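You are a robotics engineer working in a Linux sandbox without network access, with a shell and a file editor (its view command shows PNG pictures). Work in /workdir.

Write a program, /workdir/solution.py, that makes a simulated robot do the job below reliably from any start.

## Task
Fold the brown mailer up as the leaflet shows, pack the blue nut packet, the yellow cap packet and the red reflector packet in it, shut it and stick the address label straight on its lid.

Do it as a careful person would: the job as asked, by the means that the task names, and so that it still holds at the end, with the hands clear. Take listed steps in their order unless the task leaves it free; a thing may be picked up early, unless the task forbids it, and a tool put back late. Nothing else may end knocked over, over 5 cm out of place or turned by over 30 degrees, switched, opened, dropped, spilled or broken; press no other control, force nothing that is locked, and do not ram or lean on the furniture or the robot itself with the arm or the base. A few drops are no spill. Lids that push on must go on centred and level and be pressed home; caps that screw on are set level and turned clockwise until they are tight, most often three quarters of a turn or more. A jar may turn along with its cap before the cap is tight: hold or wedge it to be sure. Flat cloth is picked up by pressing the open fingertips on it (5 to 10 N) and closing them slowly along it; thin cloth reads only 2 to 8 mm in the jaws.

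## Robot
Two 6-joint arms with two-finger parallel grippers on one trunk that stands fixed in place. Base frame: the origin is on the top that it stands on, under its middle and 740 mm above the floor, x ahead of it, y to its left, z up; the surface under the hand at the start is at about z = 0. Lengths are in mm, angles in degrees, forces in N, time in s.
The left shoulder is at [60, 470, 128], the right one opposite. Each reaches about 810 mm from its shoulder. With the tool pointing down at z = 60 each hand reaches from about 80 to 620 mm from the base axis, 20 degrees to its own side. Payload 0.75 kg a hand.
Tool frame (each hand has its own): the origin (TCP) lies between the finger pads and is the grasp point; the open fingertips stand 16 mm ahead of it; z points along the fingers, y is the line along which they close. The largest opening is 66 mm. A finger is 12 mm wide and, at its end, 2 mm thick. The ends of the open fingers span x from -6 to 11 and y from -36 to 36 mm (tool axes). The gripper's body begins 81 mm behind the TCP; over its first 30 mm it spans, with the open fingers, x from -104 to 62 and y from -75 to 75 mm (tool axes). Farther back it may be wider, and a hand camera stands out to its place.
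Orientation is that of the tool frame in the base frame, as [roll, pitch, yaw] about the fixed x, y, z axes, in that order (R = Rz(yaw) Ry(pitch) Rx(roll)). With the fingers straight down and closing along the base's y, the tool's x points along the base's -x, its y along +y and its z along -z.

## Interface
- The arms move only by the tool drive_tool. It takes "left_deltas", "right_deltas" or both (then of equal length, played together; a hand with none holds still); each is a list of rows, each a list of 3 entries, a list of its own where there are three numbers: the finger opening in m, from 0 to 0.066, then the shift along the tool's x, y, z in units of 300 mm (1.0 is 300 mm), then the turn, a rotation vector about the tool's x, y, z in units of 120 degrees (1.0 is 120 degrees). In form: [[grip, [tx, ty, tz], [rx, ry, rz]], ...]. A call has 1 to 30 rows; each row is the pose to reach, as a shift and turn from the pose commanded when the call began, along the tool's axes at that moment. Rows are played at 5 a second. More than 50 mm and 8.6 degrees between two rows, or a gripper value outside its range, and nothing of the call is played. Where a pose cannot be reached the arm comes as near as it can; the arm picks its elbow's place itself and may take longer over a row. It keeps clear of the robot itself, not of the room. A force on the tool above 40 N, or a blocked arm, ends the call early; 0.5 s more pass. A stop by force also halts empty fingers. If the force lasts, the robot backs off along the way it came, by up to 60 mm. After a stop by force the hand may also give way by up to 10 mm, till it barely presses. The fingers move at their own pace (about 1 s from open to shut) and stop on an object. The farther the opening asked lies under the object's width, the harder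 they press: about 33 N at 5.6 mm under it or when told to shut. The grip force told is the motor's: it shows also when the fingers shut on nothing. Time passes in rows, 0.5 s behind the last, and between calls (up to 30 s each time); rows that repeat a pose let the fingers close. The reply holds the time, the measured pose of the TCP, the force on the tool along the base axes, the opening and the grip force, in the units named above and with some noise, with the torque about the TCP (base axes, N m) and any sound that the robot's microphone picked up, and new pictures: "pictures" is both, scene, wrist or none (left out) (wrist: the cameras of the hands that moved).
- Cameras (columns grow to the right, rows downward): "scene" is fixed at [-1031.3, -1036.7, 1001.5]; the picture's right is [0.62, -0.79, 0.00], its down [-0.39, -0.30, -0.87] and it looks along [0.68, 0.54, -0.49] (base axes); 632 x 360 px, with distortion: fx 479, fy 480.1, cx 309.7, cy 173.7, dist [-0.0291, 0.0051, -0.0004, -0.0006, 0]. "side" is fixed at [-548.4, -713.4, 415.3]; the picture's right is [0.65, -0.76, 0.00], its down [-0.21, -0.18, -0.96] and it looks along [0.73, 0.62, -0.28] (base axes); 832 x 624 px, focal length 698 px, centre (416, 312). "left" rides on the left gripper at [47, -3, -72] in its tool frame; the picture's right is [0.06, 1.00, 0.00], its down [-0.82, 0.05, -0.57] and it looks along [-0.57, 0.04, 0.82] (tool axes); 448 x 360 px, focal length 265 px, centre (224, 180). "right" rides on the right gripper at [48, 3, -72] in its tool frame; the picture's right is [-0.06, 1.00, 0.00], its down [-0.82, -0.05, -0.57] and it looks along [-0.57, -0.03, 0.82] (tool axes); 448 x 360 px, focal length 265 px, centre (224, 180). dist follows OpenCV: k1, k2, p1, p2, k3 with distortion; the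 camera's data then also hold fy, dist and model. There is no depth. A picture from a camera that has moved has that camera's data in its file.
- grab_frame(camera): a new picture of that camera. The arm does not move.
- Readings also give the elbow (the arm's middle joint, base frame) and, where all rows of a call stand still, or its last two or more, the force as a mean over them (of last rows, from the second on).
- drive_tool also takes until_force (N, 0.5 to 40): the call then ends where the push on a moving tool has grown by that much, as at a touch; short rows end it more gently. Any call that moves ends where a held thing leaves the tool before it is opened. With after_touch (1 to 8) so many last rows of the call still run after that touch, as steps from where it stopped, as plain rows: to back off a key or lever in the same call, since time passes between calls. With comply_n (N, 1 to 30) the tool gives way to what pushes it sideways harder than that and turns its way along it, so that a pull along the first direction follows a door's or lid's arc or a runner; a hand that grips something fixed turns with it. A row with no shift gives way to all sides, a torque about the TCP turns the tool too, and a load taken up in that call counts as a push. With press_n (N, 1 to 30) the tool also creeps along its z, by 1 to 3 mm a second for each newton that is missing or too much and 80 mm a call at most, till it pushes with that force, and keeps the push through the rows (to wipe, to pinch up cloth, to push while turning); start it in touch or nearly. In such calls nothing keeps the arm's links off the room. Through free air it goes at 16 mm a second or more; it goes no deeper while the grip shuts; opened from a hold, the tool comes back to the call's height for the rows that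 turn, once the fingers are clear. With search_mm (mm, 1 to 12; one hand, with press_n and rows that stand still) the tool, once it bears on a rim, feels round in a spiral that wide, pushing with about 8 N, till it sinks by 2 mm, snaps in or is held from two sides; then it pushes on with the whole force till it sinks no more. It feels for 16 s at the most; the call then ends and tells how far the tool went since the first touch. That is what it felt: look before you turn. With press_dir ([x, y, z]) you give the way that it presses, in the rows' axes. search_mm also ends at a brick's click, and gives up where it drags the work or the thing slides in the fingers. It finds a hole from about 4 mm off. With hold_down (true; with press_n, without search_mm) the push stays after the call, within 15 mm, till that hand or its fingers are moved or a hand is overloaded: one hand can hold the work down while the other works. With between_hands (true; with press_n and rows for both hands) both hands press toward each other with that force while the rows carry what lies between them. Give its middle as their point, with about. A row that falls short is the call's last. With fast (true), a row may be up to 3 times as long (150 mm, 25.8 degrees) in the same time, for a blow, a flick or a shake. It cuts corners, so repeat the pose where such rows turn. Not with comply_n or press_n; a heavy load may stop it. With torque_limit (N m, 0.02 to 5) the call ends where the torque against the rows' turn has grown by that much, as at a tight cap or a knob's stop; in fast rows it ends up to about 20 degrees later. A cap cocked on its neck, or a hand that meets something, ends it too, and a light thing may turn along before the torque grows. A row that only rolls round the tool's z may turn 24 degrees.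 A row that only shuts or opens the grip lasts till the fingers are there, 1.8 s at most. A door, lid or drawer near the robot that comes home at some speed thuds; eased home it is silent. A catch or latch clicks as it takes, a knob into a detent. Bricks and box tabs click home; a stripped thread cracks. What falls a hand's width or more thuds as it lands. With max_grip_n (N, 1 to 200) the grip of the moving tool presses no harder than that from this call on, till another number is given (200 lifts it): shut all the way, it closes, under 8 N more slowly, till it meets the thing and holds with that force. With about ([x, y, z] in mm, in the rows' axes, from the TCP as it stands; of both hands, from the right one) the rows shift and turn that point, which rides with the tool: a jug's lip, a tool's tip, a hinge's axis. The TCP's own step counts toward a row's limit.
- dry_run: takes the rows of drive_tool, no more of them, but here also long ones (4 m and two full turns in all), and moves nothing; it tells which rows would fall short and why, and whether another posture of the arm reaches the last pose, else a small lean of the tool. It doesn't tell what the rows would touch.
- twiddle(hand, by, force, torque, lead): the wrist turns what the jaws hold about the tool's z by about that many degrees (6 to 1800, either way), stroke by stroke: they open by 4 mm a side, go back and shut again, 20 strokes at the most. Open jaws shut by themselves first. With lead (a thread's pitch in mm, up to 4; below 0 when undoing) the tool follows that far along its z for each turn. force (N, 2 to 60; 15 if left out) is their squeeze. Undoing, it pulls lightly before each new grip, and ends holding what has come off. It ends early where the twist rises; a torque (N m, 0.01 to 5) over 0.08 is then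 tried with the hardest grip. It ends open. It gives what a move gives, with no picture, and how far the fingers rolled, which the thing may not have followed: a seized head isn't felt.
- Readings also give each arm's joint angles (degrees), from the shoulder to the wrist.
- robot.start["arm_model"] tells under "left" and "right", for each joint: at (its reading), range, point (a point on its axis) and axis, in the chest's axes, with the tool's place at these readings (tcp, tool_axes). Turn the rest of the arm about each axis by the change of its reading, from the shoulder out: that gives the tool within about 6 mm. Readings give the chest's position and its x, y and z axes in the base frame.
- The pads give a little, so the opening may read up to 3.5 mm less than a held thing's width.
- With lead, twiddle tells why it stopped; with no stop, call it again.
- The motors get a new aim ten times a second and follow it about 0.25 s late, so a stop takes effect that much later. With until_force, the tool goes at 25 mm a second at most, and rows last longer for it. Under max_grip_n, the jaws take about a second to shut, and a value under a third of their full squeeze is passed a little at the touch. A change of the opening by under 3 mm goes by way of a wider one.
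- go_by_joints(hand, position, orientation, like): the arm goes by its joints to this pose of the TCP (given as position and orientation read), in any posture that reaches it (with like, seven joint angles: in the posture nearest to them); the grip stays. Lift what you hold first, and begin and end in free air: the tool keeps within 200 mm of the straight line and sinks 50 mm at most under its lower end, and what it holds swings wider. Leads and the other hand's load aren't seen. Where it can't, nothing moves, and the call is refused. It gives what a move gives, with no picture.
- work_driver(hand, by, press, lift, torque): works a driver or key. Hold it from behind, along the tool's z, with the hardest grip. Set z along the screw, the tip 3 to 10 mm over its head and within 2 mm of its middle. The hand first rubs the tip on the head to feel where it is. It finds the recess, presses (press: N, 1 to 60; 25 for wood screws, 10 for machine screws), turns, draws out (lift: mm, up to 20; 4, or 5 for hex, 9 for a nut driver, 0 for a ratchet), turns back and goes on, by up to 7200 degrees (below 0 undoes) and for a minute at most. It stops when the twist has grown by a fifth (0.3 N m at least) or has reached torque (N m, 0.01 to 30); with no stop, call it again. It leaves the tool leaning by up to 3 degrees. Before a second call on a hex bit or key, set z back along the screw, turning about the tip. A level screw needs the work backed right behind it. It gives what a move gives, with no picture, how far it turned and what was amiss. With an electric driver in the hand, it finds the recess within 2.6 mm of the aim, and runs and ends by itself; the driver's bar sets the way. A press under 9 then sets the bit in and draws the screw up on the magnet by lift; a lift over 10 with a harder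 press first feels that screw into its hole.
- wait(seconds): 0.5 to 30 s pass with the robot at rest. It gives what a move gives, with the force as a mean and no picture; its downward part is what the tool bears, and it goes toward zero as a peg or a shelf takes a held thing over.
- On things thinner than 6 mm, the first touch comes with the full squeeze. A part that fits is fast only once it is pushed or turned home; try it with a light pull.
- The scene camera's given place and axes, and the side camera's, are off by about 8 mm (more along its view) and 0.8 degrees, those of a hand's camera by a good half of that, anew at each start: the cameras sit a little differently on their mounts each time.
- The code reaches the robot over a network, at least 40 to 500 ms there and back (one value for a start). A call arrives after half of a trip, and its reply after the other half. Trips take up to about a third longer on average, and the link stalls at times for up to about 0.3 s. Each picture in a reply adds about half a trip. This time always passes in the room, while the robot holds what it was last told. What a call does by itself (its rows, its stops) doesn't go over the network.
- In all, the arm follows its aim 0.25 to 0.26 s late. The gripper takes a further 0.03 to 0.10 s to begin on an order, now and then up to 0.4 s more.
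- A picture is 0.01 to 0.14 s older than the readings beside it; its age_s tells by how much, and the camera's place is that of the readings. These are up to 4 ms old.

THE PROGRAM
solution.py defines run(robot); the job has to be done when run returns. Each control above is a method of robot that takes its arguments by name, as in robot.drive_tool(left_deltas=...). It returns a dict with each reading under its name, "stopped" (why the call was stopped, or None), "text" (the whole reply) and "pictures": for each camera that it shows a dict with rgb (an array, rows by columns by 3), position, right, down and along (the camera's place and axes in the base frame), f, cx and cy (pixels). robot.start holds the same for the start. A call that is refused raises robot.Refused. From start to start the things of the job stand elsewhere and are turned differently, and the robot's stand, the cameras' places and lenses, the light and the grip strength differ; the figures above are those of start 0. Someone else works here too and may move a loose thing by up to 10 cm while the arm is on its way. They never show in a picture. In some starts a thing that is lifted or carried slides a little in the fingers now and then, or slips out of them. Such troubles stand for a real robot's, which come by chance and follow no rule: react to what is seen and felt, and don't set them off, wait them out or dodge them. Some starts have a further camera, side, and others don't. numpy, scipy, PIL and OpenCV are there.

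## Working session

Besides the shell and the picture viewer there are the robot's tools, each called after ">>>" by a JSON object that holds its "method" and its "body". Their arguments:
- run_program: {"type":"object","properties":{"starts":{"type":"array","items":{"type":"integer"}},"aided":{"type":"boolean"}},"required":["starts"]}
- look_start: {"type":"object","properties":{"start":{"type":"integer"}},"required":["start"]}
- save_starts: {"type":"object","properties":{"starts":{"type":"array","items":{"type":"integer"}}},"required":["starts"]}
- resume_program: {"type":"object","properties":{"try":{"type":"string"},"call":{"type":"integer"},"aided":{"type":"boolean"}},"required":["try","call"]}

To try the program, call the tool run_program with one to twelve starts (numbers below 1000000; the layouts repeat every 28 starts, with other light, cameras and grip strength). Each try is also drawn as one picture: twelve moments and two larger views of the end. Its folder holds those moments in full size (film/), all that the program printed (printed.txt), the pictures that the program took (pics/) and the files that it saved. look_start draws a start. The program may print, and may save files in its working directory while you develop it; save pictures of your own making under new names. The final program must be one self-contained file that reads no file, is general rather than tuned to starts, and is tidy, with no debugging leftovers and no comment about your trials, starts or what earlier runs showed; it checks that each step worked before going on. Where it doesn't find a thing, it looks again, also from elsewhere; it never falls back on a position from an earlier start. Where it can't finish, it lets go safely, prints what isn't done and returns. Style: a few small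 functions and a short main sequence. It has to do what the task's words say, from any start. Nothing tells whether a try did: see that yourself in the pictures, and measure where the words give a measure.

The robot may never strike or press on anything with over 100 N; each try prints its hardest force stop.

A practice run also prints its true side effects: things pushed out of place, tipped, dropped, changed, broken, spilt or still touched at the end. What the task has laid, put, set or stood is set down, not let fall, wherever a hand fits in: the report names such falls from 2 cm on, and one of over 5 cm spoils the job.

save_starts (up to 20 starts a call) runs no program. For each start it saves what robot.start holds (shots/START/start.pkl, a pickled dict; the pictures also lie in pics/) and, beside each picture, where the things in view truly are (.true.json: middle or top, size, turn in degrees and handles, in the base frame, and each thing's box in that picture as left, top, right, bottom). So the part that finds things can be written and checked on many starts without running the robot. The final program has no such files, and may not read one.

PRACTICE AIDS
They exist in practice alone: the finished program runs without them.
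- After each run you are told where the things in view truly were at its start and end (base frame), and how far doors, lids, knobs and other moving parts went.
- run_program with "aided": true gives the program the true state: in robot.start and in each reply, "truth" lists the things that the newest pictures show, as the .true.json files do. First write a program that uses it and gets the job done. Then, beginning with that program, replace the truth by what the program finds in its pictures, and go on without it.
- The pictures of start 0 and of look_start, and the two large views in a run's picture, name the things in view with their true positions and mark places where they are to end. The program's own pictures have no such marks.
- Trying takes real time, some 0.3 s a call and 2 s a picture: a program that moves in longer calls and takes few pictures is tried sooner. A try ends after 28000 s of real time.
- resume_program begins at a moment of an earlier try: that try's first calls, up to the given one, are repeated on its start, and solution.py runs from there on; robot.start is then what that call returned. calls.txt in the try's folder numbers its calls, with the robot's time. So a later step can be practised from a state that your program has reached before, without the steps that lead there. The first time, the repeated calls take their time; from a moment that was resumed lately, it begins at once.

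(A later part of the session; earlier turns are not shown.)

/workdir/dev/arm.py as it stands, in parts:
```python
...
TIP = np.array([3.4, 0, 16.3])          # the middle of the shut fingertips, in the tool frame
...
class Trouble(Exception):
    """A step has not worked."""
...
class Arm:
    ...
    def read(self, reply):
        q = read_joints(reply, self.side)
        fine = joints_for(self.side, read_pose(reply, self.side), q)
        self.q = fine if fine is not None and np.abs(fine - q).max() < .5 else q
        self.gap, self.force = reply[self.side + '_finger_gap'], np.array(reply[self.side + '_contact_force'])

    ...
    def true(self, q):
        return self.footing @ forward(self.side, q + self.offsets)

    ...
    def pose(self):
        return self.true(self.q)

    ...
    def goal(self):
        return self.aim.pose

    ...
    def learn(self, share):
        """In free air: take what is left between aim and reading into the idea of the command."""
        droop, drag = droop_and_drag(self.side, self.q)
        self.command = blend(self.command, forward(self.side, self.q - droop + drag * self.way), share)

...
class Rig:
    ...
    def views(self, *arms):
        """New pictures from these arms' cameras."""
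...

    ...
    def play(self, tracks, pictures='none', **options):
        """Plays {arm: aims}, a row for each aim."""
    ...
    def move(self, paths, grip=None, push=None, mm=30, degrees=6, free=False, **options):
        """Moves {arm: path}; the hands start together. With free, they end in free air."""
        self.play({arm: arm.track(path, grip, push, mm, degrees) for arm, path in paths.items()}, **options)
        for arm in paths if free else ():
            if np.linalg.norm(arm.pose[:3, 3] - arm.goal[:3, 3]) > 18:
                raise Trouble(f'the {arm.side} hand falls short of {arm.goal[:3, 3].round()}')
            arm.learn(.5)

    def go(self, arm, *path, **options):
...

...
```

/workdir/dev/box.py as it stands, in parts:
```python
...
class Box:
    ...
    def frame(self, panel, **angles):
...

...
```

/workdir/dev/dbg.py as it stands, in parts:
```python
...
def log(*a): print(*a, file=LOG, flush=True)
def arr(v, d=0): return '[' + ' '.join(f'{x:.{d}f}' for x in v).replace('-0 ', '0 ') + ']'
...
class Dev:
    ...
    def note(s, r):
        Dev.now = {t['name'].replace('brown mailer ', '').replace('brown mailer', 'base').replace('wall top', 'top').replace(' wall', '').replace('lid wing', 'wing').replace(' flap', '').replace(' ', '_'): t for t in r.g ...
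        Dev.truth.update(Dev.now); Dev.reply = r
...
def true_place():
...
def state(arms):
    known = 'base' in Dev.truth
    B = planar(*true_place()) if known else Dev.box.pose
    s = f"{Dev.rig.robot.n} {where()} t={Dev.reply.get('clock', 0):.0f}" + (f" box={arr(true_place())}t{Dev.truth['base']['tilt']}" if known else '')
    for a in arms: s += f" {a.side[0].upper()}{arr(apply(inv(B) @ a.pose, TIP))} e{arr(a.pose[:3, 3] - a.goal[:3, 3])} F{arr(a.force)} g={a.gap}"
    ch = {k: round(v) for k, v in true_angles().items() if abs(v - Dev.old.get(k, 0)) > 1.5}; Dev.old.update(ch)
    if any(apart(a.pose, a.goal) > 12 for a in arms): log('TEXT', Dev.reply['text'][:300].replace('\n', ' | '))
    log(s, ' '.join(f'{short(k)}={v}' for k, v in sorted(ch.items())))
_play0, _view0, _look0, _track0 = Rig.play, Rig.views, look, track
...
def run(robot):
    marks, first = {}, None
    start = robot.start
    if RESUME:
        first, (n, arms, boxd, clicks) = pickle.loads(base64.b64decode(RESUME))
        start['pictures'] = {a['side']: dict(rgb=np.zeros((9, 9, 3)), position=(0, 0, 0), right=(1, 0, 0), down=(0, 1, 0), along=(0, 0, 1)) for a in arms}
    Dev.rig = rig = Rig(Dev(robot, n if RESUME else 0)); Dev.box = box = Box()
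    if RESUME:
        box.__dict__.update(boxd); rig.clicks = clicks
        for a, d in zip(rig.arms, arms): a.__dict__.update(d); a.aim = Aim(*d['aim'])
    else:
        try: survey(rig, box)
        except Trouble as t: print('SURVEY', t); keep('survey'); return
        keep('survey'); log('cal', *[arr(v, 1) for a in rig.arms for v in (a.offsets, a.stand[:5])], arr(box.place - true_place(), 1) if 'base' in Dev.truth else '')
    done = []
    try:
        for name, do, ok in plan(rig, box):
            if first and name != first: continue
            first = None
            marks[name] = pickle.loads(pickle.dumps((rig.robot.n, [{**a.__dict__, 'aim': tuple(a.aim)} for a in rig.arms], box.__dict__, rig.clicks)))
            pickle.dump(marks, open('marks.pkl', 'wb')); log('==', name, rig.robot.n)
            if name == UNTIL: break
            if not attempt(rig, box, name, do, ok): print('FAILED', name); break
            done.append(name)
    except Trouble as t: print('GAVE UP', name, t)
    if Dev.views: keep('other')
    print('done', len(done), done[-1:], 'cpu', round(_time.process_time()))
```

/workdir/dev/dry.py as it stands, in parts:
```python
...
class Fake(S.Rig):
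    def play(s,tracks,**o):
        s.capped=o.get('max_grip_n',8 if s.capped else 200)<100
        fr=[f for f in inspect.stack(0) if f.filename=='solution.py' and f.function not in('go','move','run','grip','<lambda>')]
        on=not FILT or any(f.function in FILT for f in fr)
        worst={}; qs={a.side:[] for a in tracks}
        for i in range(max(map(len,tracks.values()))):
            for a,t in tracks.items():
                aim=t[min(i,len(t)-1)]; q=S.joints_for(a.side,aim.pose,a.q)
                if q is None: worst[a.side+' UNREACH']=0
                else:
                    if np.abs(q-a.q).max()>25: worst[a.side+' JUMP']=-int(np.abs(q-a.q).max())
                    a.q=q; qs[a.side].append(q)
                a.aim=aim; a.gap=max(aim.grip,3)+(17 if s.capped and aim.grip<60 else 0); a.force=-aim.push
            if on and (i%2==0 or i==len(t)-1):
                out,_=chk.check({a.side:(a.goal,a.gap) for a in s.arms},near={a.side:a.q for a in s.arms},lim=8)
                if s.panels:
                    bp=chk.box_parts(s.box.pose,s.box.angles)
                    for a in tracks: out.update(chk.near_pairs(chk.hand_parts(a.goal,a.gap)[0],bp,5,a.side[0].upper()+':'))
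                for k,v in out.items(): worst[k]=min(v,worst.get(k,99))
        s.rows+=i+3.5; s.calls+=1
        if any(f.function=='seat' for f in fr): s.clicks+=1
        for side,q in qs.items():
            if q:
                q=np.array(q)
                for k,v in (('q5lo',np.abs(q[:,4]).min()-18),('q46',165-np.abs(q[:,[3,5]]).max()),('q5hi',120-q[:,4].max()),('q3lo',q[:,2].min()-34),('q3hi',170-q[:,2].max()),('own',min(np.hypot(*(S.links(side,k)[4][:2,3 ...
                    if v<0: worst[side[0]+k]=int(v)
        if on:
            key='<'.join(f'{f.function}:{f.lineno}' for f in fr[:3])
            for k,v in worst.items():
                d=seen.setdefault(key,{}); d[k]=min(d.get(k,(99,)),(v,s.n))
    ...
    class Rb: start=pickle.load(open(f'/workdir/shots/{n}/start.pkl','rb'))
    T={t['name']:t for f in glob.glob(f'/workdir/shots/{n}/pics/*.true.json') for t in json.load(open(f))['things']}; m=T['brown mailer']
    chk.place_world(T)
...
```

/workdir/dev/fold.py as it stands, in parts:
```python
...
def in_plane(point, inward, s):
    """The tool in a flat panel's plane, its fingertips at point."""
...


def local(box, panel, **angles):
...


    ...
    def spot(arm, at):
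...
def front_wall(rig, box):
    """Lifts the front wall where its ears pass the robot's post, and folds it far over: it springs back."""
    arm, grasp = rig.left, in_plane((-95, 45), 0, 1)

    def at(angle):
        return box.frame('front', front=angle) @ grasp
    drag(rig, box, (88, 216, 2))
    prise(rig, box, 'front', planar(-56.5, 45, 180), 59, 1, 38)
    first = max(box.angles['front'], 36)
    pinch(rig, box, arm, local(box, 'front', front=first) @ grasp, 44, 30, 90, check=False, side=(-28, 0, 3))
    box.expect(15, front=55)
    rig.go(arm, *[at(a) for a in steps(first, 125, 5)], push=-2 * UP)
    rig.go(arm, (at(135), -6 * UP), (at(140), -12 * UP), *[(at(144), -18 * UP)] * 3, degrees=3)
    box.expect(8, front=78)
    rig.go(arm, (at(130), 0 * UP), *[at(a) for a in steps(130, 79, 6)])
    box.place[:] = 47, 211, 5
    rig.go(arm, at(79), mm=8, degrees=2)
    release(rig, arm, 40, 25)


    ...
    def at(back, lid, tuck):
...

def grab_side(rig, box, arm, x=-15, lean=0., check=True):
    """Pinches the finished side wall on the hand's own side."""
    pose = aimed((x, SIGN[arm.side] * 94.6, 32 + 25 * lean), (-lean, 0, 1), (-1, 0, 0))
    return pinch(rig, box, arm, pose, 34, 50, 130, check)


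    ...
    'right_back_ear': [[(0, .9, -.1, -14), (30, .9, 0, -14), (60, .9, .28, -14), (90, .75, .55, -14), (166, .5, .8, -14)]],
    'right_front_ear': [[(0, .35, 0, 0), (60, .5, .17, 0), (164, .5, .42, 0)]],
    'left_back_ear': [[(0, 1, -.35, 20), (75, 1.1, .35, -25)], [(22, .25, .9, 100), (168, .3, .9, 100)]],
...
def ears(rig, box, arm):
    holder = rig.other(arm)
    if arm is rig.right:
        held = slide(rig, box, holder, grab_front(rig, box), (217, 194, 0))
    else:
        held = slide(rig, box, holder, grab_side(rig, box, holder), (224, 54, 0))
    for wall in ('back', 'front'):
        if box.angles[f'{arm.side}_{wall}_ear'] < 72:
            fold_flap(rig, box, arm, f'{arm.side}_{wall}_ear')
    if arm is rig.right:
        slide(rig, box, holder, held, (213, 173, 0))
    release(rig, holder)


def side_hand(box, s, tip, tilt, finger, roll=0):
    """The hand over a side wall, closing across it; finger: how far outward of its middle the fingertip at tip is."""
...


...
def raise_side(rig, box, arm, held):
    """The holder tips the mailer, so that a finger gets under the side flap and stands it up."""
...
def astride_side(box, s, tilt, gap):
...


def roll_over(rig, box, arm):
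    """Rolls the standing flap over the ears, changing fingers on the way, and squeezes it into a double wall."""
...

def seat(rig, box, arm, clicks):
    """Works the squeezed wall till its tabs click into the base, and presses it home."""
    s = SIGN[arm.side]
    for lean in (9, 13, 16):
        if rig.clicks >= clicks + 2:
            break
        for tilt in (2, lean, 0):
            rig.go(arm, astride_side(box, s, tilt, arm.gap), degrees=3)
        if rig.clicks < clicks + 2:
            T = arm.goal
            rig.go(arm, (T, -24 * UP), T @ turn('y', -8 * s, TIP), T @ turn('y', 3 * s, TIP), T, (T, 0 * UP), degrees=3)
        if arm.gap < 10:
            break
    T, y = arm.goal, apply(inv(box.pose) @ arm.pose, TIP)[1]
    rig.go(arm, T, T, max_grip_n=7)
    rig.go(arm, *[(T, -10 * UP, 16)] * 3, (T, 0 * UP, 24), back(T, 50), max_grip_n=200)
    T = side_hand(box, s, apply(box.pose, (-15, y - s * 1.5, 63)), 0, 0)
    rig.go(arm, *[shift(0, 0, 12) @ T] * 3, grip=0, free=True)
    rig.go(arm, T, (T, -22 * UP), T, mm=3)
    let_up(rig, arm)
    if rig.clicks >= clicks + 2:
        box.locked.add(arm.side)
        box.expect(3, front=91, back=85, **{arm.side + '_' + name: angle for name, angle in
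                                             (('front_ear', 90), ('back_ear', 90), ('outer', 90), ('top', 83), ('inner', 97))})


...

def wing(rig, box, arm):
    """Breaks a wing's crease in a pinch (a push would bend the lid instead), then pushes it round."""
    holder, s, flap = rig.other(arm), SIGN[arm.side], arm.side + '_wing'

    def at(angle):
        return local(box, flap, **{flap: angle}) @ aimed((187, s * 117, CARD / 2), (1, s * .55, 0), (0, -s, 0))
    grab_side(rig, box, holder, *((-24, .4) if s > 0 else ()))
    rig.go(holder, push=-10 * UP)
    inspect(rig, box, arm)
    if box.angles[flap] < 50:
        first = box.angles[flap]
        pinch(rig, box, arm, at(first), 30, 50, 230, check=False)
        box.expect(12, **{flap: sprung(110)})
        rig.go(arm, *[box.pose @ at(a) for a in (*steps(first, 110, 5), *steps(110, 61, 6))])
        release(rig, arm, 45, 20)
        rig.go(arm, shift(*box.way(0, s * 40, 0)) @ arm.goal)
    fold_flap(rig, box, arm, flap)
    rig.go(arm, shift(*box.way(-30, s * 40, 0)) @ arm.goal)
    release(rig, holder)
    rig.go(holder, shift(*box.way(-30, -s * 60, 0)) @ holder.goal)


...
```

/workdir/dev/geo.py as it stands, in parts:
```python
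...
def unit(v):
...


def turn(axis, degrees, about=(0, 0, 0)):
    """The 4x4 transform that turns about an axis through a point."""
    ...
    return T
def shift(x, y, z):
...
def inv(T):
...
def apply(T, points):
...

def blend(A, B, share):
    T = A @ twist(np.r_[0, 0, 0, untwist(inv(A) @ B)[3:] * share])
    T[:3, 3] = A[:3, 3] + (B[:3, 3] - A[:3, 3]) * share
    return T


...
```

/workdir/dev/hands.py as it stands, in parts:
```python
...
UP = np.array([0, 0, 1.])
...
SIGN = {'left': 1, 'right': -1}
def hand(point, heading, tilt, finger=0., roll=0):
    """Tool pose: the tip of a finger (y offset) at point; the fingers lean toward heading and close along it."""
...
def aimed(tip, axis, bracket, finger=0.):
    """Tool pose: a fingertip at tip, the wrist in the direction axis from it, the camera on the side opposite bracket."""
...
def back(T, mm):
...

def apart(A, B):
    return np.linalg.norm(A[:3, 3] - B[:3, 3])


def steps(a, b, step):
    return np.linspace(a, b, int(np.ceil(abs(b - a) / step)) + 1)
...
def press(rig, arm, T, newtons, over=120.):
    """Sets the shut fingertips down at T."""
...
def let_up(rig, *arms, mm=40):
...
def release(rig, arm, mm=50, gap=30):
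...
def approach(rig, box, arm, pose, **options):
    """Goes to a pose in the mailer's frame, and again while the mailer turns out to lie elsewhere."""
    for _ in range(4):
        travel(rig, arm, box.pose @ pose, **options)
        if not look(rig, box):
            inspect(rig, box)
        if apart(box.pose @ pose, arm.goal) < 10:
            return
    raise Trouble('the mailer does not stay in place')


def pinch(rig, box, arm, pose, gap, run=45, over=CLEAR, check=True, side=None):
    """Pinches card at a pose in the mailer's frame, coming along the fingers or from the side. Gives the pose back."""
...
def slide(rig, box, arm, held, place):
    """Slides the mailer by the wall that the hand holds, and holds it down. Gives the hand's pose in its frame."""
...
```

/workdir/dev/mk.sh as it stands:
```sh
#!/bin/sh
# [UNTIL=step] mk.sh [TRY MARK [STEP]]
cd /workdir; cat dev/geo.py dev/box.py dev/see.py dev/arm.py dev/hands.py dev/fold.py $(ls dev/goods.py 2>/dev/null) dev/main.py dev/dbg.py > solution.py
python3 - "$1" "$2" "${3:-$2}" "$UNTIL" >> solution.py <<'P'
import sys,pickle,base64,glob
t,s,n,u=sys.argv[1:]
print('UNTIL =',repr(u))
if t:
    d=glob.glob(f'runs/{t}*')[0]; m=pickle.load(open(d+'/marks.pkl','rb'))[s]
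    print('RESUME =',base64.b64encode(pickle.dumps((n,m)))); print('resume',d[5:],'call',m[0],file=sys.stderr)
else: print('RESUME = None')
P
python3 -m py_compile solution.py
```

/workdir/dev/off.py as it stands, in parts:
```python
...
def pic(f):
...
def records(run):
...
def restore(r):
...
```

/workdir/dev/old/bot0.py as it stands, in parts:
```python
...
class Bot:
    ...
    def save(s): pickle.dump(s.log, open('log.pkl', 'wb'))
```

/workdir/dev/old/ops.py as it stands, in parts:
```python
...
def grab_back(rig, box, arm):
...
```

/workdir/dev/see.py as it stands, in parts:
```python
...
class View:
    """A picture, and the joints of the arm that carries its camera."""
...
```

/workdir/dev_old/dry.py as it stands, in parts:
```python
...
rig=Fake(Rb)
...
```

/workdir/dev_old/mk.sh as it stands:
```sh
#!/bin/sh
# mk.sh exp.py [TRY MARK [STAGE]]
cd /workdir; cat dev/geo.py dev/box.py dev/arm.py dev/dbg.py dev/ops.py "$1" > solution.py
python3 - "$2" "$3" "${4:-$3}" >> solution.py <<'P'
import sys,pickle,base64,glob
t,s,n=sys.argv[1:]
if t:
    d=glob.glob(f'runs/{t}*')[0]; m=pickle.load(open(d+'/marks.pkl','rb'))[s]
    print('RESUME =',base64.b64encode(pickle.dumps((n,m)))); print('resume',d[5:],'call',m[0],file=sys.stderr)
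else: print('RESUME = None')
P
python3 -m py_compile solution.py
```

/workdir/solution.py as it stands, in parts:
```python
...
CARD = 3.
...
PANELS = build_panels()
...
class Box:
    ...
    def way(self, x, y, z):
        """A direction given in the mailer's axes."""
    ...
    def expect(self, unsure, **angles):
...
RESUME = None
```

```bash
cd /workdir
python3 - <<'E'
import re
def sub(f,a,b,n=1):
    s=open(f).read(); assert a in s,(f,a); open(f,'w').write(s.replace(a,b,n))
sub('dev/arm.py','''            if np.linalg.norm(arm.pose[:3, 3] - arm.goal[:3, 3]) > 18:
                raise Trouble(f'the {arm.side} hand falls short of {arm.goal[:3, 3].round()}')
            arm.learn(.5)
''','''            if apart(arm.pose, arm.goal) > 14:
                arm.learn(1)
                self.play({arm: [blend_aim(arm, share) for share in (.25, .5, .75, 1, 1)]}, fast=True)
                if apart(arm.pose, arm.goal) > 18:
                    arm.learn(1)
                    goal, arm.aim = arm.goal, arm.aim._replace(pose=arm.pose)
                    raise Trouble(f'the {arm.side} hand falls short of {goal[:3, 3].round()}')
            arm.learn(.5)
'''.replace("[blend_aim(arm, share) for share in (.25, .5, .75, 1, 1)]","[arm.aim._replace(pose=blend(arm.pose, arm.goal, i / 5)) for i in (1, 2, 3, 4, 5, 5)]"))
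sub('dev/hands.py','''def apart(A, B):
    return np.linalg.norm(A[:3, 3] - B[:3, 3])


''','')
sub('dev/geo.py','''def blend(''','''def apart(A, B):
    return np.linalg.norm(A[:3, 3] - B[:3, 3])


def blend(''')
# drag
sub('dev/fold.py','''    for _ in range(4):
        if np.all(np.abs(box.place - place) < (10, 8, 3.5)):
            return
        for arm in rig.arms:
            press(rig, arm, spot(arm, box.place), 11)
        path = np.linspace(box.place, place, int(np.max(np.abs(box.place - place) / (6, 6, 2))) + 2)
        box.place[:] = place
        rig.move({arm: [spot(arm, at) for at in (*path, place)] for arm in rig.arms})
''','''
    def pull(arm, path):
        spots = [spot(arm, at) for at in path]
        return [(B, 7.5 * unit(B[:3, 3] - A[:3, 3]) - 13 * UP) for A, B in zip(spots, spots[1:])]
    for slack in (1, 1, 1.3, 1.6, 2):
        if np.all(np.abs(box.place - place) < np.array([10, 8, 3.5]) * slack):
            return
        for arm in rig.arms:
            press(rig, arm, spot(arm, box.place), 11)
        path = np.linspace(box.place, place, int(np.max(np.abs(box.place - place) / (6, 6, 2))) + 3)
        box.place[:] = place
        rig.move({arm: pull(arm, path) for arm in rig.arms})
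''')
sub('dev/fold.py','''in_plane((-95, 45), 0, 1)''','''in_plane((-VAR[0], 45), 0, 1)''')
sub('dev/fold.py','''    rig.go(arm, (at(135), -6 * UP), (at(140), -12 * UP), *[(at(144), -18 * UP)] * 3, degrees=3)
    box.expect(8, front=78)
    rig.go(arm, (at(130), 0 * UP), *[at(a) for a in steps(130, 79, 6)])
    box.place[:] = 47, 211, 5
    rig.go(arm, at(79), mm=8, degrees=2)
''','''    rig.go(arm, (at(135), -6 * UP), (at(140), -12 * UP), (at(144), box.way(4, 0, -18)), degrees=3)
    for angle in (147, 150, 153, 156):
        if arm.force[2] < VAR[1]:
            rig.go(arm, (at(angle), box.way(8, 0, -20)))
    box.expect(8, front=84)
    rig.go(arm, (at(130), 0 * UP), *[at(a) for a in steps(130, 88, 6)])
    box.place[:] = 47, 211, 5
    rig.go(arm, at(88), mm=8, degrees=2)
''')
sub('dev/fold.py',"'right_front_ear': [[(0, .35, 0, 0),","'right_front_ear': [[(0, .35, 0, -20),")
s=open('dev/fold.py').read()
a=s.index('def seat('); b=s.index('def wing(')
s=s[:a]+'''def work_in(rig, box, arm, clicks):
    """Leans and rocks the squeezed wall till its two tabs click into the base. Tells whether they have."""
    s = SIGN[arm.side]
    for lean in (9, 14):
        if rig.clicks >= clicks + 2:
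            break
        for tilt in (2, lean, 0):
            rig.go(arm, astride_side(box, s, tilt, arm.gap), degrees=3)
        if rig.clicks < clicks + 2 and arm.gap < 11:
            T = arm.goal
            rig.go(arm, (T, -24 * UP), T @ turn('y', -8 * s, TIP), T @ turn('y', 3 * s, TIP), T, (T, 0 * UP), degrees=3)
    return rig.clicks >= clicks + 2


def press_home(rig, box, arm, clicks):
    """Lets go of the rolled wall and presses on its top."""
    s, T, y = SIGN[arm.side], arm.goal, apply(inv(box.pose) @ arm.pose, TIP)[1]
    rig.go(arm, T, T, max_grip_n=7)
    rig.go(arm, *[(T, -10 * UP, 16)] * 3, (T, 0 * UP, 24), back(T, 50), max_grip_n=200)
    if rig.clicks < clicks + 2:
        T = side_hand(box, s, apply(box.pose, (-15, y - s * 1.5, 63)), 0, 0)
        rig.go(arm, *[shift(0, 0, 12) @ T] * 3, grip=0, free=True)
        rig.go(arm, T, (T, -22 * UP), T, mm=3)
        let_up(rig, arm)
    if rig.clicks >= clicks + 2:
        box.locked.add(arm.side)
        box.expect(3, front=91, back=85, **{arm.side + '_' + name: angle for name, angle in
                                             (('front_ear', 90), ('back_ear', 90), ('outer', 90), ('top', 83), ('inner', 97))})


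def stand_up(rig, box, wall, held, angle=92):
    """The left hand turns the front or back wall that it holds upright."""
    _, crease, axis, _ = PANELS[wall]
    rig.go(rig.left, (box.pose @ turn(axis, angle - box.angles[wall], (*crease, CARD / 2)) @ held, -7 * UP), degrees=3)
    box.expect(5, **{wall: 84})


def right_wall(rig, box):
    """The roll only goes home over upright ears, so the left hand stands up whichever wall leans."""
    holder, arm, clicks = *rig.arms, rig.clicks
    held = grab_back(rig, box)
    raise_side(rig, box, arm, held)
    stand_up(rig, box, 'back', held)
    roll_over(rig, box, arm)
    for wall, grab in (('front', grab_front), ('back', grab_back)):
        if work_in(rig, box, arm, clicks):
            break
        release(rig, holder, 80)
        stand_up(rig, box, wall, grab(rig, box, check=False))
    else:
        work_in(rig, box, arm, clicks)
    press_home(rig, box, arm, clicks)
    release(rig, holder, 80)


def left_wall(rig, box):
    arm, holder, clicks = *rig.arms, rig.clicks
    raise_side(rig, box, arm, slide(rig, box, holder, grab_side(rig, box, holder), (240, 62, 8)))
    roll_over(rig, box, arm)
    work_in(rig, box, arm, clicks)
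    press_home(rig, box, arm, clicks)
    if 'left' in box.locked:
        rig.go(arm, shift(-30, 60, 0) @ arm.goal)
        slide(rig, box, holder, inv(box.pose) @ holder.goal, (228, 54, 0))
    release(rig, holder)


'''+s[b:]
s=s.replace('''def grab_side(''','''def grab_back(rig, box, check=True):
    """Pinches the back wall's end of the lid, from the left."""
    box.angles['back'] = max(box.angles['back'], 70)
    return pinch(rig, box, rig.left, local(box, 'back') @ aimed((103, 76, CARD / 2), (.42, 1, 0), (1, 0, 0)), 56, 80, check=check)


def grab_side(''')
s=s.replace('''        slide(rig, box, holder, held, (213, 173, 0))
''','''        stand_up(rig, box, 'front', slide(rig, box, holder, held, (213, 173, 0)))
''')
open('dev/fold.py','w').write(s)
sub('dev/dbg.py',"""log('TEXT', Dev.reply['text'][:300].replace('\\n', ' | '))""","""log('TEXT', [l[:200] for l in Dev.reply['text'].split('\\n') if not re.match('clock|left_|right_|chest|truth', l)][:3], *[arr(a.q) for a in arms])""")
sub('dev/dbg.py',"""    if RESUME:
        box.__dict__""","""    if 'base' in Dev.truth and not RESUME: globals()['VAR'] = VARS.get(min(LAYOUTS, key=lambda k: np.abs(LAYOUTS[k] - true_place()).sum()), VAR); print('VAR', VAR)
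    if RESUME:
        box.__dict__""")
E
python3 - <<'E'
import json,glob
L={}
for n in range(28):
    T={t['name']:t for f in glob.glob(f'/workdir/shots/{n}/pics/*.true.json') for t in json.load(open(f))['things']}; m=T['brown mailer']
    L[n]=(*m['centre'][:2],(m['yaw']+180)%180-90)
print(L)
open('/workdir/dev/dbg.py','a').write('LAYOUTS = '+repr(L)+'\n')
E
cd /workdir; sed -i 's#dev/main.py dev/dbg.py > solution.py#dev/main.py dev/var.py dev/dbg.py > solution.py#' dev/mk.sh
cat > dev/var.py <<'E'
VAR = (102, 28)
VARS = {11: (95, 30), 18: (102, 24), 12: (102, 30), 3: (102, 28)}
E
UNTIL='left ears' sh dev/mk.sh;  python3 dev/dry.py 11 | grep -v "lown=-[0-9]*@[0-9]*$" | grep -v lever | cut -c1-200
```

```text
{0: (102.0, 191.0, 7.0), 1: (115.0, 213.0, 8.0), 2: (106.0, 217.0, 1.0), 3: (120.0, 162.0, 18.0), 4: (84.0, 196.0, -16.0), 5: (56.0, 177.0, -7.0), 6: (107.0, 201.0, 7.0), 7: (76.0, 183.0, -18.0), 8: (78.0, 177.0, -18.0), 9: (65.0, 182.0, 26.0), 10: (60.0, 219.0, -30.0), 11: (103.0, 177.0, -38.0), 12: (78.0, 215.0, -21.0), 13: (118.0, 184.0, 22.0), 14: (64.0, 181.0, -17.0), 15: (64.0, 214.0, 11.0), 16: (86.0, 177.0, -18.0), 17: (66.0, 217.0, -7.0), 18: (95.0, 166.0, 13.0), 19: (121.0, 184.0, -28.0), 20: (44.0, 206.0, 12.0), 21: (106.0, 168.0, 4.0), 22: (107.0, 211.0, -16.0), 23: (64.0, 218.0, -16.0), 24: (91.0, 179.0, -27.0), 25: (108.0, 187.0, -37.0), 26: (104.0, 212.0, -25.0), 27: (58.0, 210.0, -1.0)}
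front_wall:929 L:rail/table=-7@11
front_wall:931 L:rail/table=5@11
travel:705<watch:758<inspect:766 lown=-30@11 R:UNREACH=0@11 right UNREACH=0@11 rq3lo=-7@11
watch:759<inspect:766 lown=-13@11 R:UNREACH=0@11
travel:705<approach:775<pinch:787 lown=-43@11 R:f-/right_inner=-1@11 L:f+/left_inner=-1@11
roll_over:1074<right_wall:1121 rq3lo=-10@11
roll_over:1075<right_wall:1121 rq3lo=-9@11
let_up:725<press_home:1101<right_wall:1129 rq3lo=0@11
fold_flap:1010<wing:1161 LR:bracket/rail=15@11
fold_flap:1011<wing:1161 LR:bracket/rail=15@11
tuck:1179 LR:bracket/rail=10@11
travel:705<shut:1202 right UNREACH=0@11 R:UNREACH=0@11 rq3lo=-7@11
shut:1203 right UNREACH=0@11 R:UNREACH=0@11 R:rail/leaflet=5@11 rq3lo=-6@11
shut:1208 rq3lo=-6@11
shut:1211 rq3lo=-6@11
shut:1217 right UNREACH=0@11 R:UNREACH=0@11 rq3lo=-12@11
calls 296 sim s 666 pics 62
```

```bash
cd /workdir; sed -i "s/f.function=='seat'/f.function=='work_in'/" dev/dry.py
python3 - <<'E'
def sub(f,a,b,n=1):
    s=open(f).read(); assert a in s,(f,a); open(f,'w').write(s.replace(a,b,n))
s=open('dev/fold.py').read()
a=s.index('    rig.go(arm, *[at(a) for a in steps(first, 125, 5)]'); b=s.index("    box.place[:] = 47, 211, 5")
s=s[:a]+'''    rig.go(arm, *[at(a) for a in steps(first, 130, 5)], push=-2 * UP)
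    rig.go(arm, *[(flattening(132), -4 * UP, 10)] * 2, (flattening(140), -12 * UP), (flattening(144), box.way(4, 0, -18)), degrees=3)
    for angle in (147, 150, 153, 156, 159):
        if arm.force[2] < VAR[1]:
            rig.go(arm, (flattening(angle), box.way(8, 0, -20)))
    box.expect(8, front=84)
    rig.go(arm, (flattening(132), 0 * UP), *[(at(a), None, 0) for a in steps(125, 88, 6)])
'''+s[b:]
s=s.replace('''        return box.frame('front', front=angle) @ grasp
''','''        return box.frame('front', front=angle) @ grasp

    def flattening(angle):
        return box.frame('front', front=angle) @ hand((-VAR[0], 45, 0), 0, angle - 42, finger=-5)
''')
open('dev/fold.py','w').write(s)
E
UNTIL='left ears' sh dev/mk.sh;  python3 dev/dry.py 11 | grep -v "lown=-[0-9]*@[0-9]*$" | grep -v lever | cut -c1-200
```

```text
roll_over:1077<right_wall:1124 rq3lo=-10@11
roll_over:1078<right_wall:1124 rq3lo=-9@11
press_home:1099<right_wall:1132 rq3lo=0@11
fold_flap:1013<wing:1164 LR:bracket/rail=14@11
fold_flap:1014<wing:1164 LR:bracket/rail=14@11
tuck:1182 LR:bracket/rail=10@11
calls 262 sim s 601 pics 63
```

```bash
cd /workdir; sed -n '/^def pack/,/^def wing/p' dev/old/ops.py | head -60; sed -n '/^def label_hand/,$p' dev/old/ops.py; cat dev/off.py; cat dev/mont.py; ls runs/044*/pics runs/045*/pics runs/040*/pics | head -80
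```

```text
def pack(rig, box):
    L, R = rig.left, rig.right
    rig.go(L, shift(-30, 60, 0) @ L.goal); park(rig, L)
    slide_box(rig, box, R, planar(226, 48, 0))
    release(rig, R)
    things = {'blue': (17, -185, 3, 45), 'yellow': (28, -265, 7, 46), 'red': (120, -217, -83, 40)}
    for name, s in (('blue', 1), ('red', -1), ('yellow', 0)):
        x, y, yaw, width = things[name]
        yaw = (yaw + 60) % 180 - 60 + 180 * 0
        G = planar(x, y, yaw) @ aimed((0, 0, 16), UP, (1, 0, 0))
        travel(rig, R, shift(0, 0, 45) @ G, grip=width + 16, over=150)
        rig.go(R, G, mm=12)
        rig.go(R, *[G] * 5, grip=0, max_grip_n=15); show(rig, 'grip', R)
        look(rig, box)
        P = box.pose @ shift(-9, s * (78 - width), 0) @ turn('x', 20 * s, (0, 0, CARD + .5)) @ aimed((0, s * width / 2, CARD + 4.5), UP, (-1, 0, 0))
        door = [shift(*box.pose[:3, :3] @ v) @ P for v in ((-20, -8 * s, 88), (0, -6 * s, 70))]
        travel(rig, R, *door, over=120)
        rig.go(R, shift(0, 0, 12) @ P, free=True, mm=20)
        rig.go(R, P, mm=4); show(rig, 'down', R)
        rig.go(R, *[P] * 4, back(P, 20), *door[::-1], grip=width + 7, max_grip_n=200)
        if 'truth' in rig.reply:
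            print([(k[:3], apply(inv(true_box(rig)), t['centre']).round(), t['yaw'], t['tilt']) for k, t in truth(rig).items() if 'packet' in k])
    rig.go(R, shift(-30, 0, 40) @ R.goal); park(rig, R); rig.robot.grab_frame(camera='left') if 'truth' in rig.reply else 0


def bend_wing(rig, box, arm, s):
    flap = SIDES[s < 0] + ' wing'
    G = aimed((187, s * 117, CARD / 2), (1, s * .55, 0), (0, -s, 0))
    def at(angle):
        return box.frame(flap, **{flap: angle}) @ G
    travel(rig, arm, back(at(0), 50), grip=30, over=230)
    rig.go(arm, at(0), mm=12)
    rig.go(arm, *[at(0)] * 4, grip=0); show(rig, 'pinch', arm)
    for a, b in ((0, 30), (30, 110)):
        rig.go(arm, *[at(x) for x in steps(a, b, 5)]); show(rig, f'wing {b}', arm)
    rig.go(arm, *[at(x) for x in steps(110, 61, 6)])
    release(rig, arm, 45, 20)
    rig.go(arm, shift(*box.pose[:3, 1] * s * 40) @ arm.goal)
    look(rig, box); show(rig, 'released', arm)
    fold_flap(rig, box, arm, flap)
    rig.go(arm, shift(*box.pose[:3, :3] @ (-30, s * 40, 0)) @ arm.goal)


def wings(rig, box):
def label_hand(frame, pitch, x=-26., z=0.):
    """The tool pinching the near end of a label that lies in frame."""
    a = np.radians(pitch)
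    return frame @ aimed((x, 0, z), (-np.cos(a), 0, np.sin(a)), (0, 1, 0))


def tell_label(rig, tag, arm):
    if 'truth' in rig.reply:
        t = truth(rig).get('address label')
        print(tag, 'tip', apply(arm.pose, TIP).round(), 'F', arm.force.round(), 'g', arm.gap, t and (t['centre'], t['size'], t['yaw'], t['tilt']))


def take_label(rig, box):
    L, R = rig.left, rig.right
    park(rig, L)
    S = shift(217, -209, 87) @ turn('z', 5)
    G = label_hand(S, 20)
    travel(rig, R, back(G, 45), grip=30, over=200, pictures='wrist' if 'truth' in rig.reply else 'none')
    rig.go(R, G, mm=10, pictures='wrist'); tell_label(rig, 'at', R)
    rig.go(R, *[G] * 4, grip=0); tell_label(rig, 'pinched', R); snap(rig)
    for x, z in ((1, 8), (4, 20), (9, 35), (12, 60)):
        rig.go(R, label_hand(S, 20, -26 + x, z), mm=4); tell_label(rig, 'peel', R)
    snap(rig)
    for p in (10, 30):
        rig.go(R, label_hand(S, p, -40, 80), pictures='wrist'); tell_label(rig, f'pitch {p}', R); snap(rig)


def lay_label(rig, box):
    L, R = rig.left, rig.right
    box.pose = planar(247, 44, -1); box.angles.update(lid=94, tuck=90)
    look(rig, box)
    S = box.pose @ shift(2, -18, 64.5)
    def held(pitch, x, z):
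        return label_hand(S, pitch, x, z)
    travel(rig, R, held(31, -14, 70), over=170)
    rig.go(R, held(31, -13.5, 48), free=True, mm=10); tell_label(rig, 'over', R); print(S[:3, 3])
    for p, x, z in ((31, -13.5, 38), (32, -19, 28), (34, -22.5, 18), (37, -24.5, 9), (40, -25, 4)):
        rig.go(R, held(p, x, z), mm=3); tell_label(rig, 'lay', R)
    snap(rig)
    def thumb(x, y, z=0):
        return S @ aimed((x, y, z), (.3, .35, 1), (0, 1, 0))
    travel(rig, L, thumb(24, 0, 30), grip=0, over=200)
    rig.go(L, thumb(24, 0, 6), mm=10, free=True)
    rig.go(L, thumb(24, 0), (thumb(24, 0), -7 * UP), mm=3); tell_label(rig, 'pressed', L)
    rig.go(L, thumb(5, 0), mm=5); tell_label(rig, 'wiped', L); snap(rig)
    rig.go(R, *[(R.goal @ shift(0, 0, 0) if 0 else shift(*S[:3, :3] @ (g * .32, 0, g * .38)) @ held(40, -25, 4), None, g) for g in (4, 8, 8)]); tell_label(rig, 'open', R)
    rig.go(R, shift(*S[:3, :3] @ (-8, 0, 0)) @ R.goal, mm=3); tell_label(rig, 'out', R)
    rig.go(R, shift(*S[:3, :3] @ (-12, 0, 3)) @ R.goal, mm=3); tell_label(rig, 'out', R); snap(rig)
    rig.go(R, shift(*S[:3, :3] @ (0, -60, 50)) @ R.goal); tell_label(rig, 'away', R); snap(rig)
    rig.go(L, thumb(-36, 0), mm=5); tell_label(rig, 'wiped', L)
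    let_up(rig, L, 90); rig.robot.grab_frame(camera='left') if 'truth' in rig.reply else 0; snap(rig)
    if 'truth' in rig.reply: print(truth(rig).get('address label'), truth(rig).get('lid'))
"""offline helpers"""
import pickle,json,time,sys,glob,os
from PIL import Image
for f in('geo','box','see','arm','hands'): exec(open(f'/workdir/dev/{f}.py').read())
np.set_printoptions(precision=2,suppress=True,linewidth=170)
def pic(f):
    p=json.load(open(f[:-4]+'.json')); p['rgb']=np.array(Image.open(f).convert('RGB')); return p
def draw(views,box,out='/workdir/pics/m.png',cols=4,scale=1.,reach=2):
    ims=[]
    for v in views:
        im=cv2.resize(np.clip(v.colour-4,0,255).astype(np.uint8),None,fx=scale,fy=scale,interpolation=cv2.INTER_CUBIC)
        _,px,n=outline(v,box); hit=~np.isnan(find_falls(v.warm,v.light,px,n,reach,.22))
        for p,h in zip(px,hit): cv2.circle(im,tuple(np.round((p+.5)*scale-.5).astype(int)),1,(0,255,0) if h else (255,0,0),-1)
        ims.append(im)
    h,w=max(i.shape[0] for i in ims),max(i.shape[1] for i in ims); cols=min(cols,len(ims))
    W=np.zeros((h*((len(ims)+cols-1)//cols),w*cols,3),np.uint8)
    for k,i in enumerate(ims): W[k//cols*h:k//cols*h+i.shape[0],k%cols*w:k%cols*w+i.shape[1]]=i
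    Image.fromarray(W).save(out)
def records(run):
    out=[]
    with open(glob.glob(f'/workdir/runs/{run}')[0]+'/looks.pkl','rb') as f:
        try:
            while True: out.append(pickle.load(f))
        except EOFError: return out
def restore(r):
    arms={}
    for h,(o,s,m,w,*st) in r['cal'].items():
        a=arms[h]=Arm.__new__(Arm); a.side,a.offsets,a.seat,a.mount,a.white=h,o.copy(),s.copy(),m,w; a.stand=st[0].copy() if st else np.zeros(6)
    views=[]
    for p,h,q,g,n in r['views']:
        a=arms[h]; a.q,a.gap=q,g; views.append(View({**p,'rgb':cv2.imdecode(p['rgb'],1)},a))
    box=Box()
    if r['prior']: box.__dict__.update(pickle.loads(pickle.dumps(r['prior'])))
    return arms,views,box
def tplace(r):
    m=r['truth']['base']; return np.array([*m['centre'][:2],(m['yaw']+180)%180-90])
def tangles(r): return {k:t['now'] for k,t in r['truth'].items() if 'now' in t}
import sys,glob
from PIL import Image, ImageDraw
def mont(files,out,cols=3,scale=1.0,rot=False):
    ims=[Image.open(f).convert('RGB') for f in files]
    if rot: ims=[m.rotate(180) for m in ims]
    w=int(max(m.width for m in ims)*scale);h=int(max(m.height for m in ims)*scale)
    W=Image.new('RGB',(w*cols,h*((len(ims)+cols-1)//cols)))
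    for i,(m,f) in enumerate(zip(ims,files)):
        m=m.resize((int(m.width*scale),int(m.height*scale)),Image.LANCZOS)
        ImageDraw.Draw(m).text((3,3),f.split('/')[-1][:-4],fill=(255,255,0))
        W.paste(m,((i%cols)*w,(i//cols)*h))
    W.save(out)
if __name__=='__main__':
    a=sys.argv[1:]
    mont(a[3:],'/workdir/pics/m.png',int(a[0]),float(a[1]),a[2]=='r')
runs/040_start0/pics:
221_side.json
221_side.png
256_left.json
256_left.png
284_side.json
284_side.png
295_side.json
295_side.png

runs/044_start0/pics:
339_right.json
339_right.png
340_right.json
340_right.png
342_side.json
342_side.png
347_side.json
347_side.png
348_right.json
348_right.png
349_side.json
349_side.png
350_right.json
350_right.png
351_side.json
351_side.png

runs/045_start0/pics:
353_side.json
353_side.png
362_side.json
362_side.png
368_side.json
368_side.png
372_side.json
372_side.png
374_side.json
374_side.png
377_left.json
377_left.png
378_side.json
378_side.png
```

```bash
cd /workdir; python3 dev/mont.py 3 1 n runs/044_start0/pics/{339,340,348,350}_right.png runs/045_start0/pics/377_left.png; cp pics/m.png pics/m1.png; python3 - <<'E'
exec(open('dev/off.py').read())
ims=[]
for run in ('050_start11','050_start12','050_start18'):
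    r=records(run)[0]; arms,views,box=restore(r)
    ims+=[np.clip(v.colour-4,0,255).astype(np.uint8) for v in views[6:10]]
Image.fromarray(np.vstack([np.hstack(ims[i:i+4]) for i in (0,4,8)])).resize((1344,810)).save('pics/m2.png')
E
```

```text
(no output)
```

View /workdir/pics/m1.png

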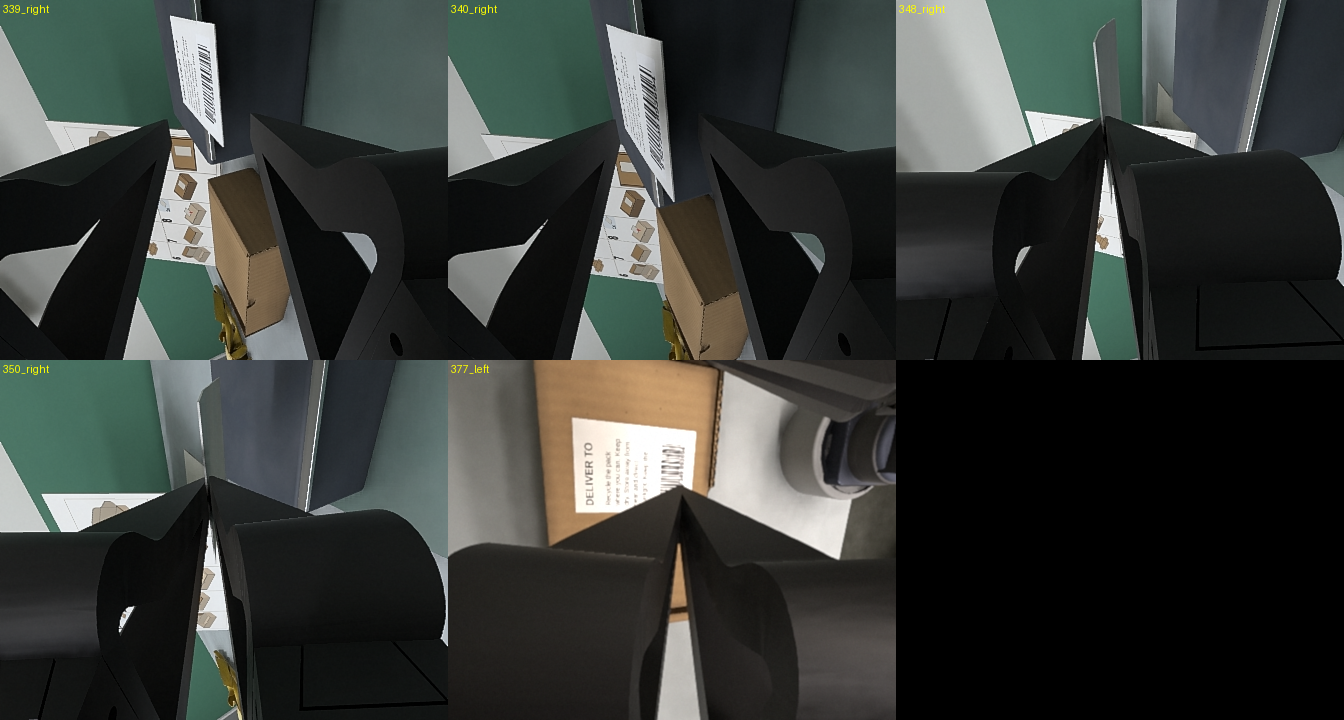

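View /workdir/start0/pics/000_side.png

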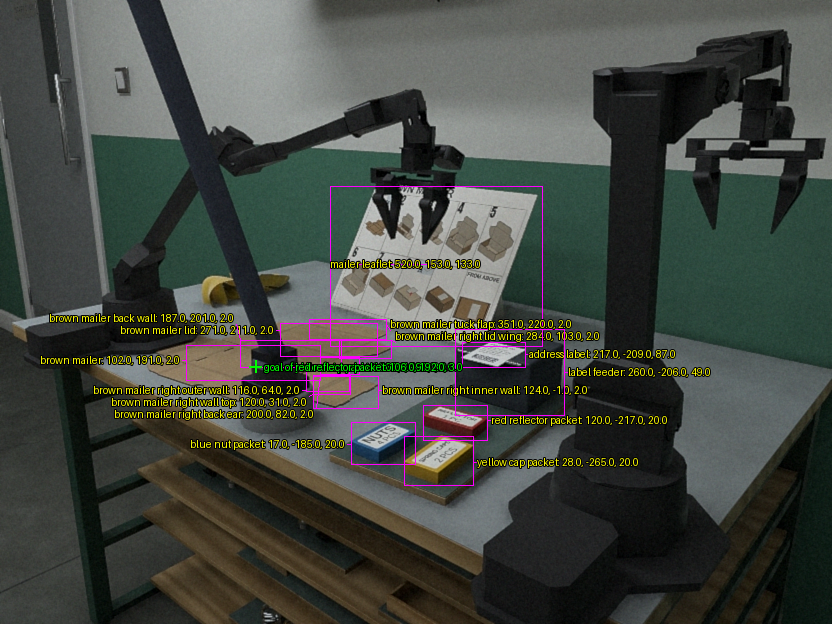

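View /workdir/pics/m2.png

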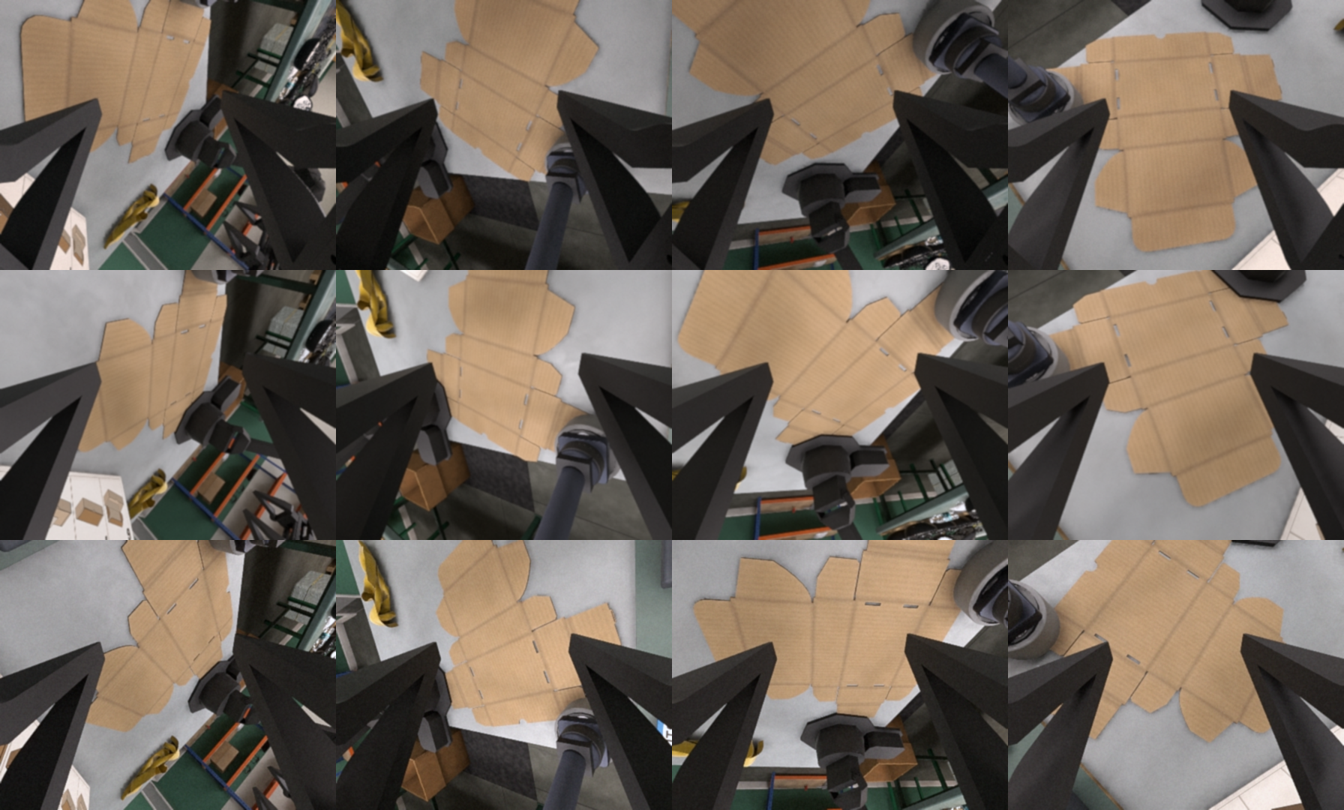

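```bash
cd /workdir; python3 - <<'E'
import json,glob,collections
S=collections.defaultdict(set)
for n in range(28):
    T={t['name']:t for f in glob.glob(f'/workdir/shots/{n}/pics/*.true.json') for t in json.load(open(f))['things']}
    for k,t in T.items():
        if 'brown' not in k: S[k].add((tuple(t.get('size',())),t.get('centre',t.get('top',[0,0,0]))[2]))
    if n==0: print({k:t for k,t in T.items() if 'label' in k or 'blue' in k})
for k,v in S.items(): print(k,list(v)[:4],len(v))
E
```

```text
{'blue nut packet': {'name': 'blue nut packet', 'centre': [17.0, -185.0, 20.0], 'size': [70.0, 45.0, 16.0], 'yaw': 3.0, 'tilt': 0, 'foot_top_z': [12.0, 28.0]}, 'address label': {'name': 'address label', 'centre': [217.0, -209.0, 87.0], 'size': [56.0, 80.0, 0.0], 'yaw': -85.0, 'tilt': 0, 'foot_top_z': [86.0, 88.0]}, 'label feeder': {'name': 'label feeder', 'centre': [260.0, -206.0, 49.0], 'size': [120.0, 118.0, 75.0], 'yaw': -85.0, 'tilt': 0, 'foot_top_z': [12.0, 87.0], 'box': [0, 0, 75, 102]}}
blue nut packet [((70.0, 45.0, 16.0), 20.0)] 1
yellow cap packet [((80.0, 46.0, 16.0), 20.0)] 1
red reflector packet [((75.0, 40.0, 16.0), 20.0)] 1
address label [((56.0, 80.0, 0.0), 87.0)] 1
label feeder [((120.0, 118.0, 75.0), 49.0)] 1
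mailer leaflet [((420.0, 193.0, 265.0), 133.0)] 1
spares board [((170.0, 360.0, 12.0), 6.0)] 1
yellow cloth [((), 18.0)] 1
```

```bash
cd /workdir; python3 - <<'E'
exec(open('dev/off.py').read())
import collections
R=collections.defaultdict(list)
for n in range(28):
    for f in glob.glob(f'shots/{n}/pics/*.png'):
        if 'side' not in f and 'right' not in f and 'left' not in f: continue
        p=pic(f); v=View(p); T={t['name']:t for t in json.load(open(f[:-4]+'.true.json'))['things']}
        hsv=cv2.cvtColor(v.colour/255,cv2.COLOR_RGB2HSV)
        for k,t in T.items():
            if ('packet' in k or k=='brown mailer lid' or 'board' in k) and 'box' in t:
                l,tp,r,b=t['box']; h=hsv[tp:b,l:r].reshape(-1,3)
                if len(h)<300: continue
                c={'b':205,'y':45,'r':0,'s':150}[k[0]] if 'mailer' not in k else 32
                d=(h[:,0]-c+180)%360-180; m=(np.abs(d)<35)&(h[:,1]>(.4 if 'packet' in k else .1))
                if m.sum()>30: R[k+f[-9:-4]].append((np.median(d[m])+c,np.median(h[m,1]),np.median(h[m,2])))
for k,v in sorted(R.items()): v=np.array(v); print(k,len(v),v.min(0),np.median(v,0),v.max(0))
E
```

```text
blue nut packet_side 28 [205.22   0.44   0.15] [208.94   0.54   0.35] [210.17   0.61   0.63]
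brown mailer lid_left 23 [29.07  0.32  0.54] [31.35  0.37  0.63] [33.93  0.38  0.77]
brown mailer lid_side 26 [30.29  0.29  0.51] [31.58  0.33  0.63] [32.99  0.37  0.95]
brown mailer lidright 2 [30.16  0.38  0.65] [30.43  0.38  0.69] [30.69  0.38  0.73]
red reflector packet_side 28 [1.69 0.55 0.17] [3.18 0.62 0.4 ] [6.72 0.67 0.6 ]
spares board_left 15 [148.36   0.12   0.26] [155.34   0.13   0.3 ] [171.18   0.16   0.37]
spares board_side 23 [150.12   0.12   0.13] [166.26   0.13   0.36] [174.74   0.15   0.6 ]
spares boardright 19 [123.41   0.1    0.13] [141.71   0.11   0.24] [151.18   0.12   0.42]
yellow cap packet_side 28 [41.47  0.61  0.22] [43.51  0.7   0.49] [44.74  0.75  0.63]
```

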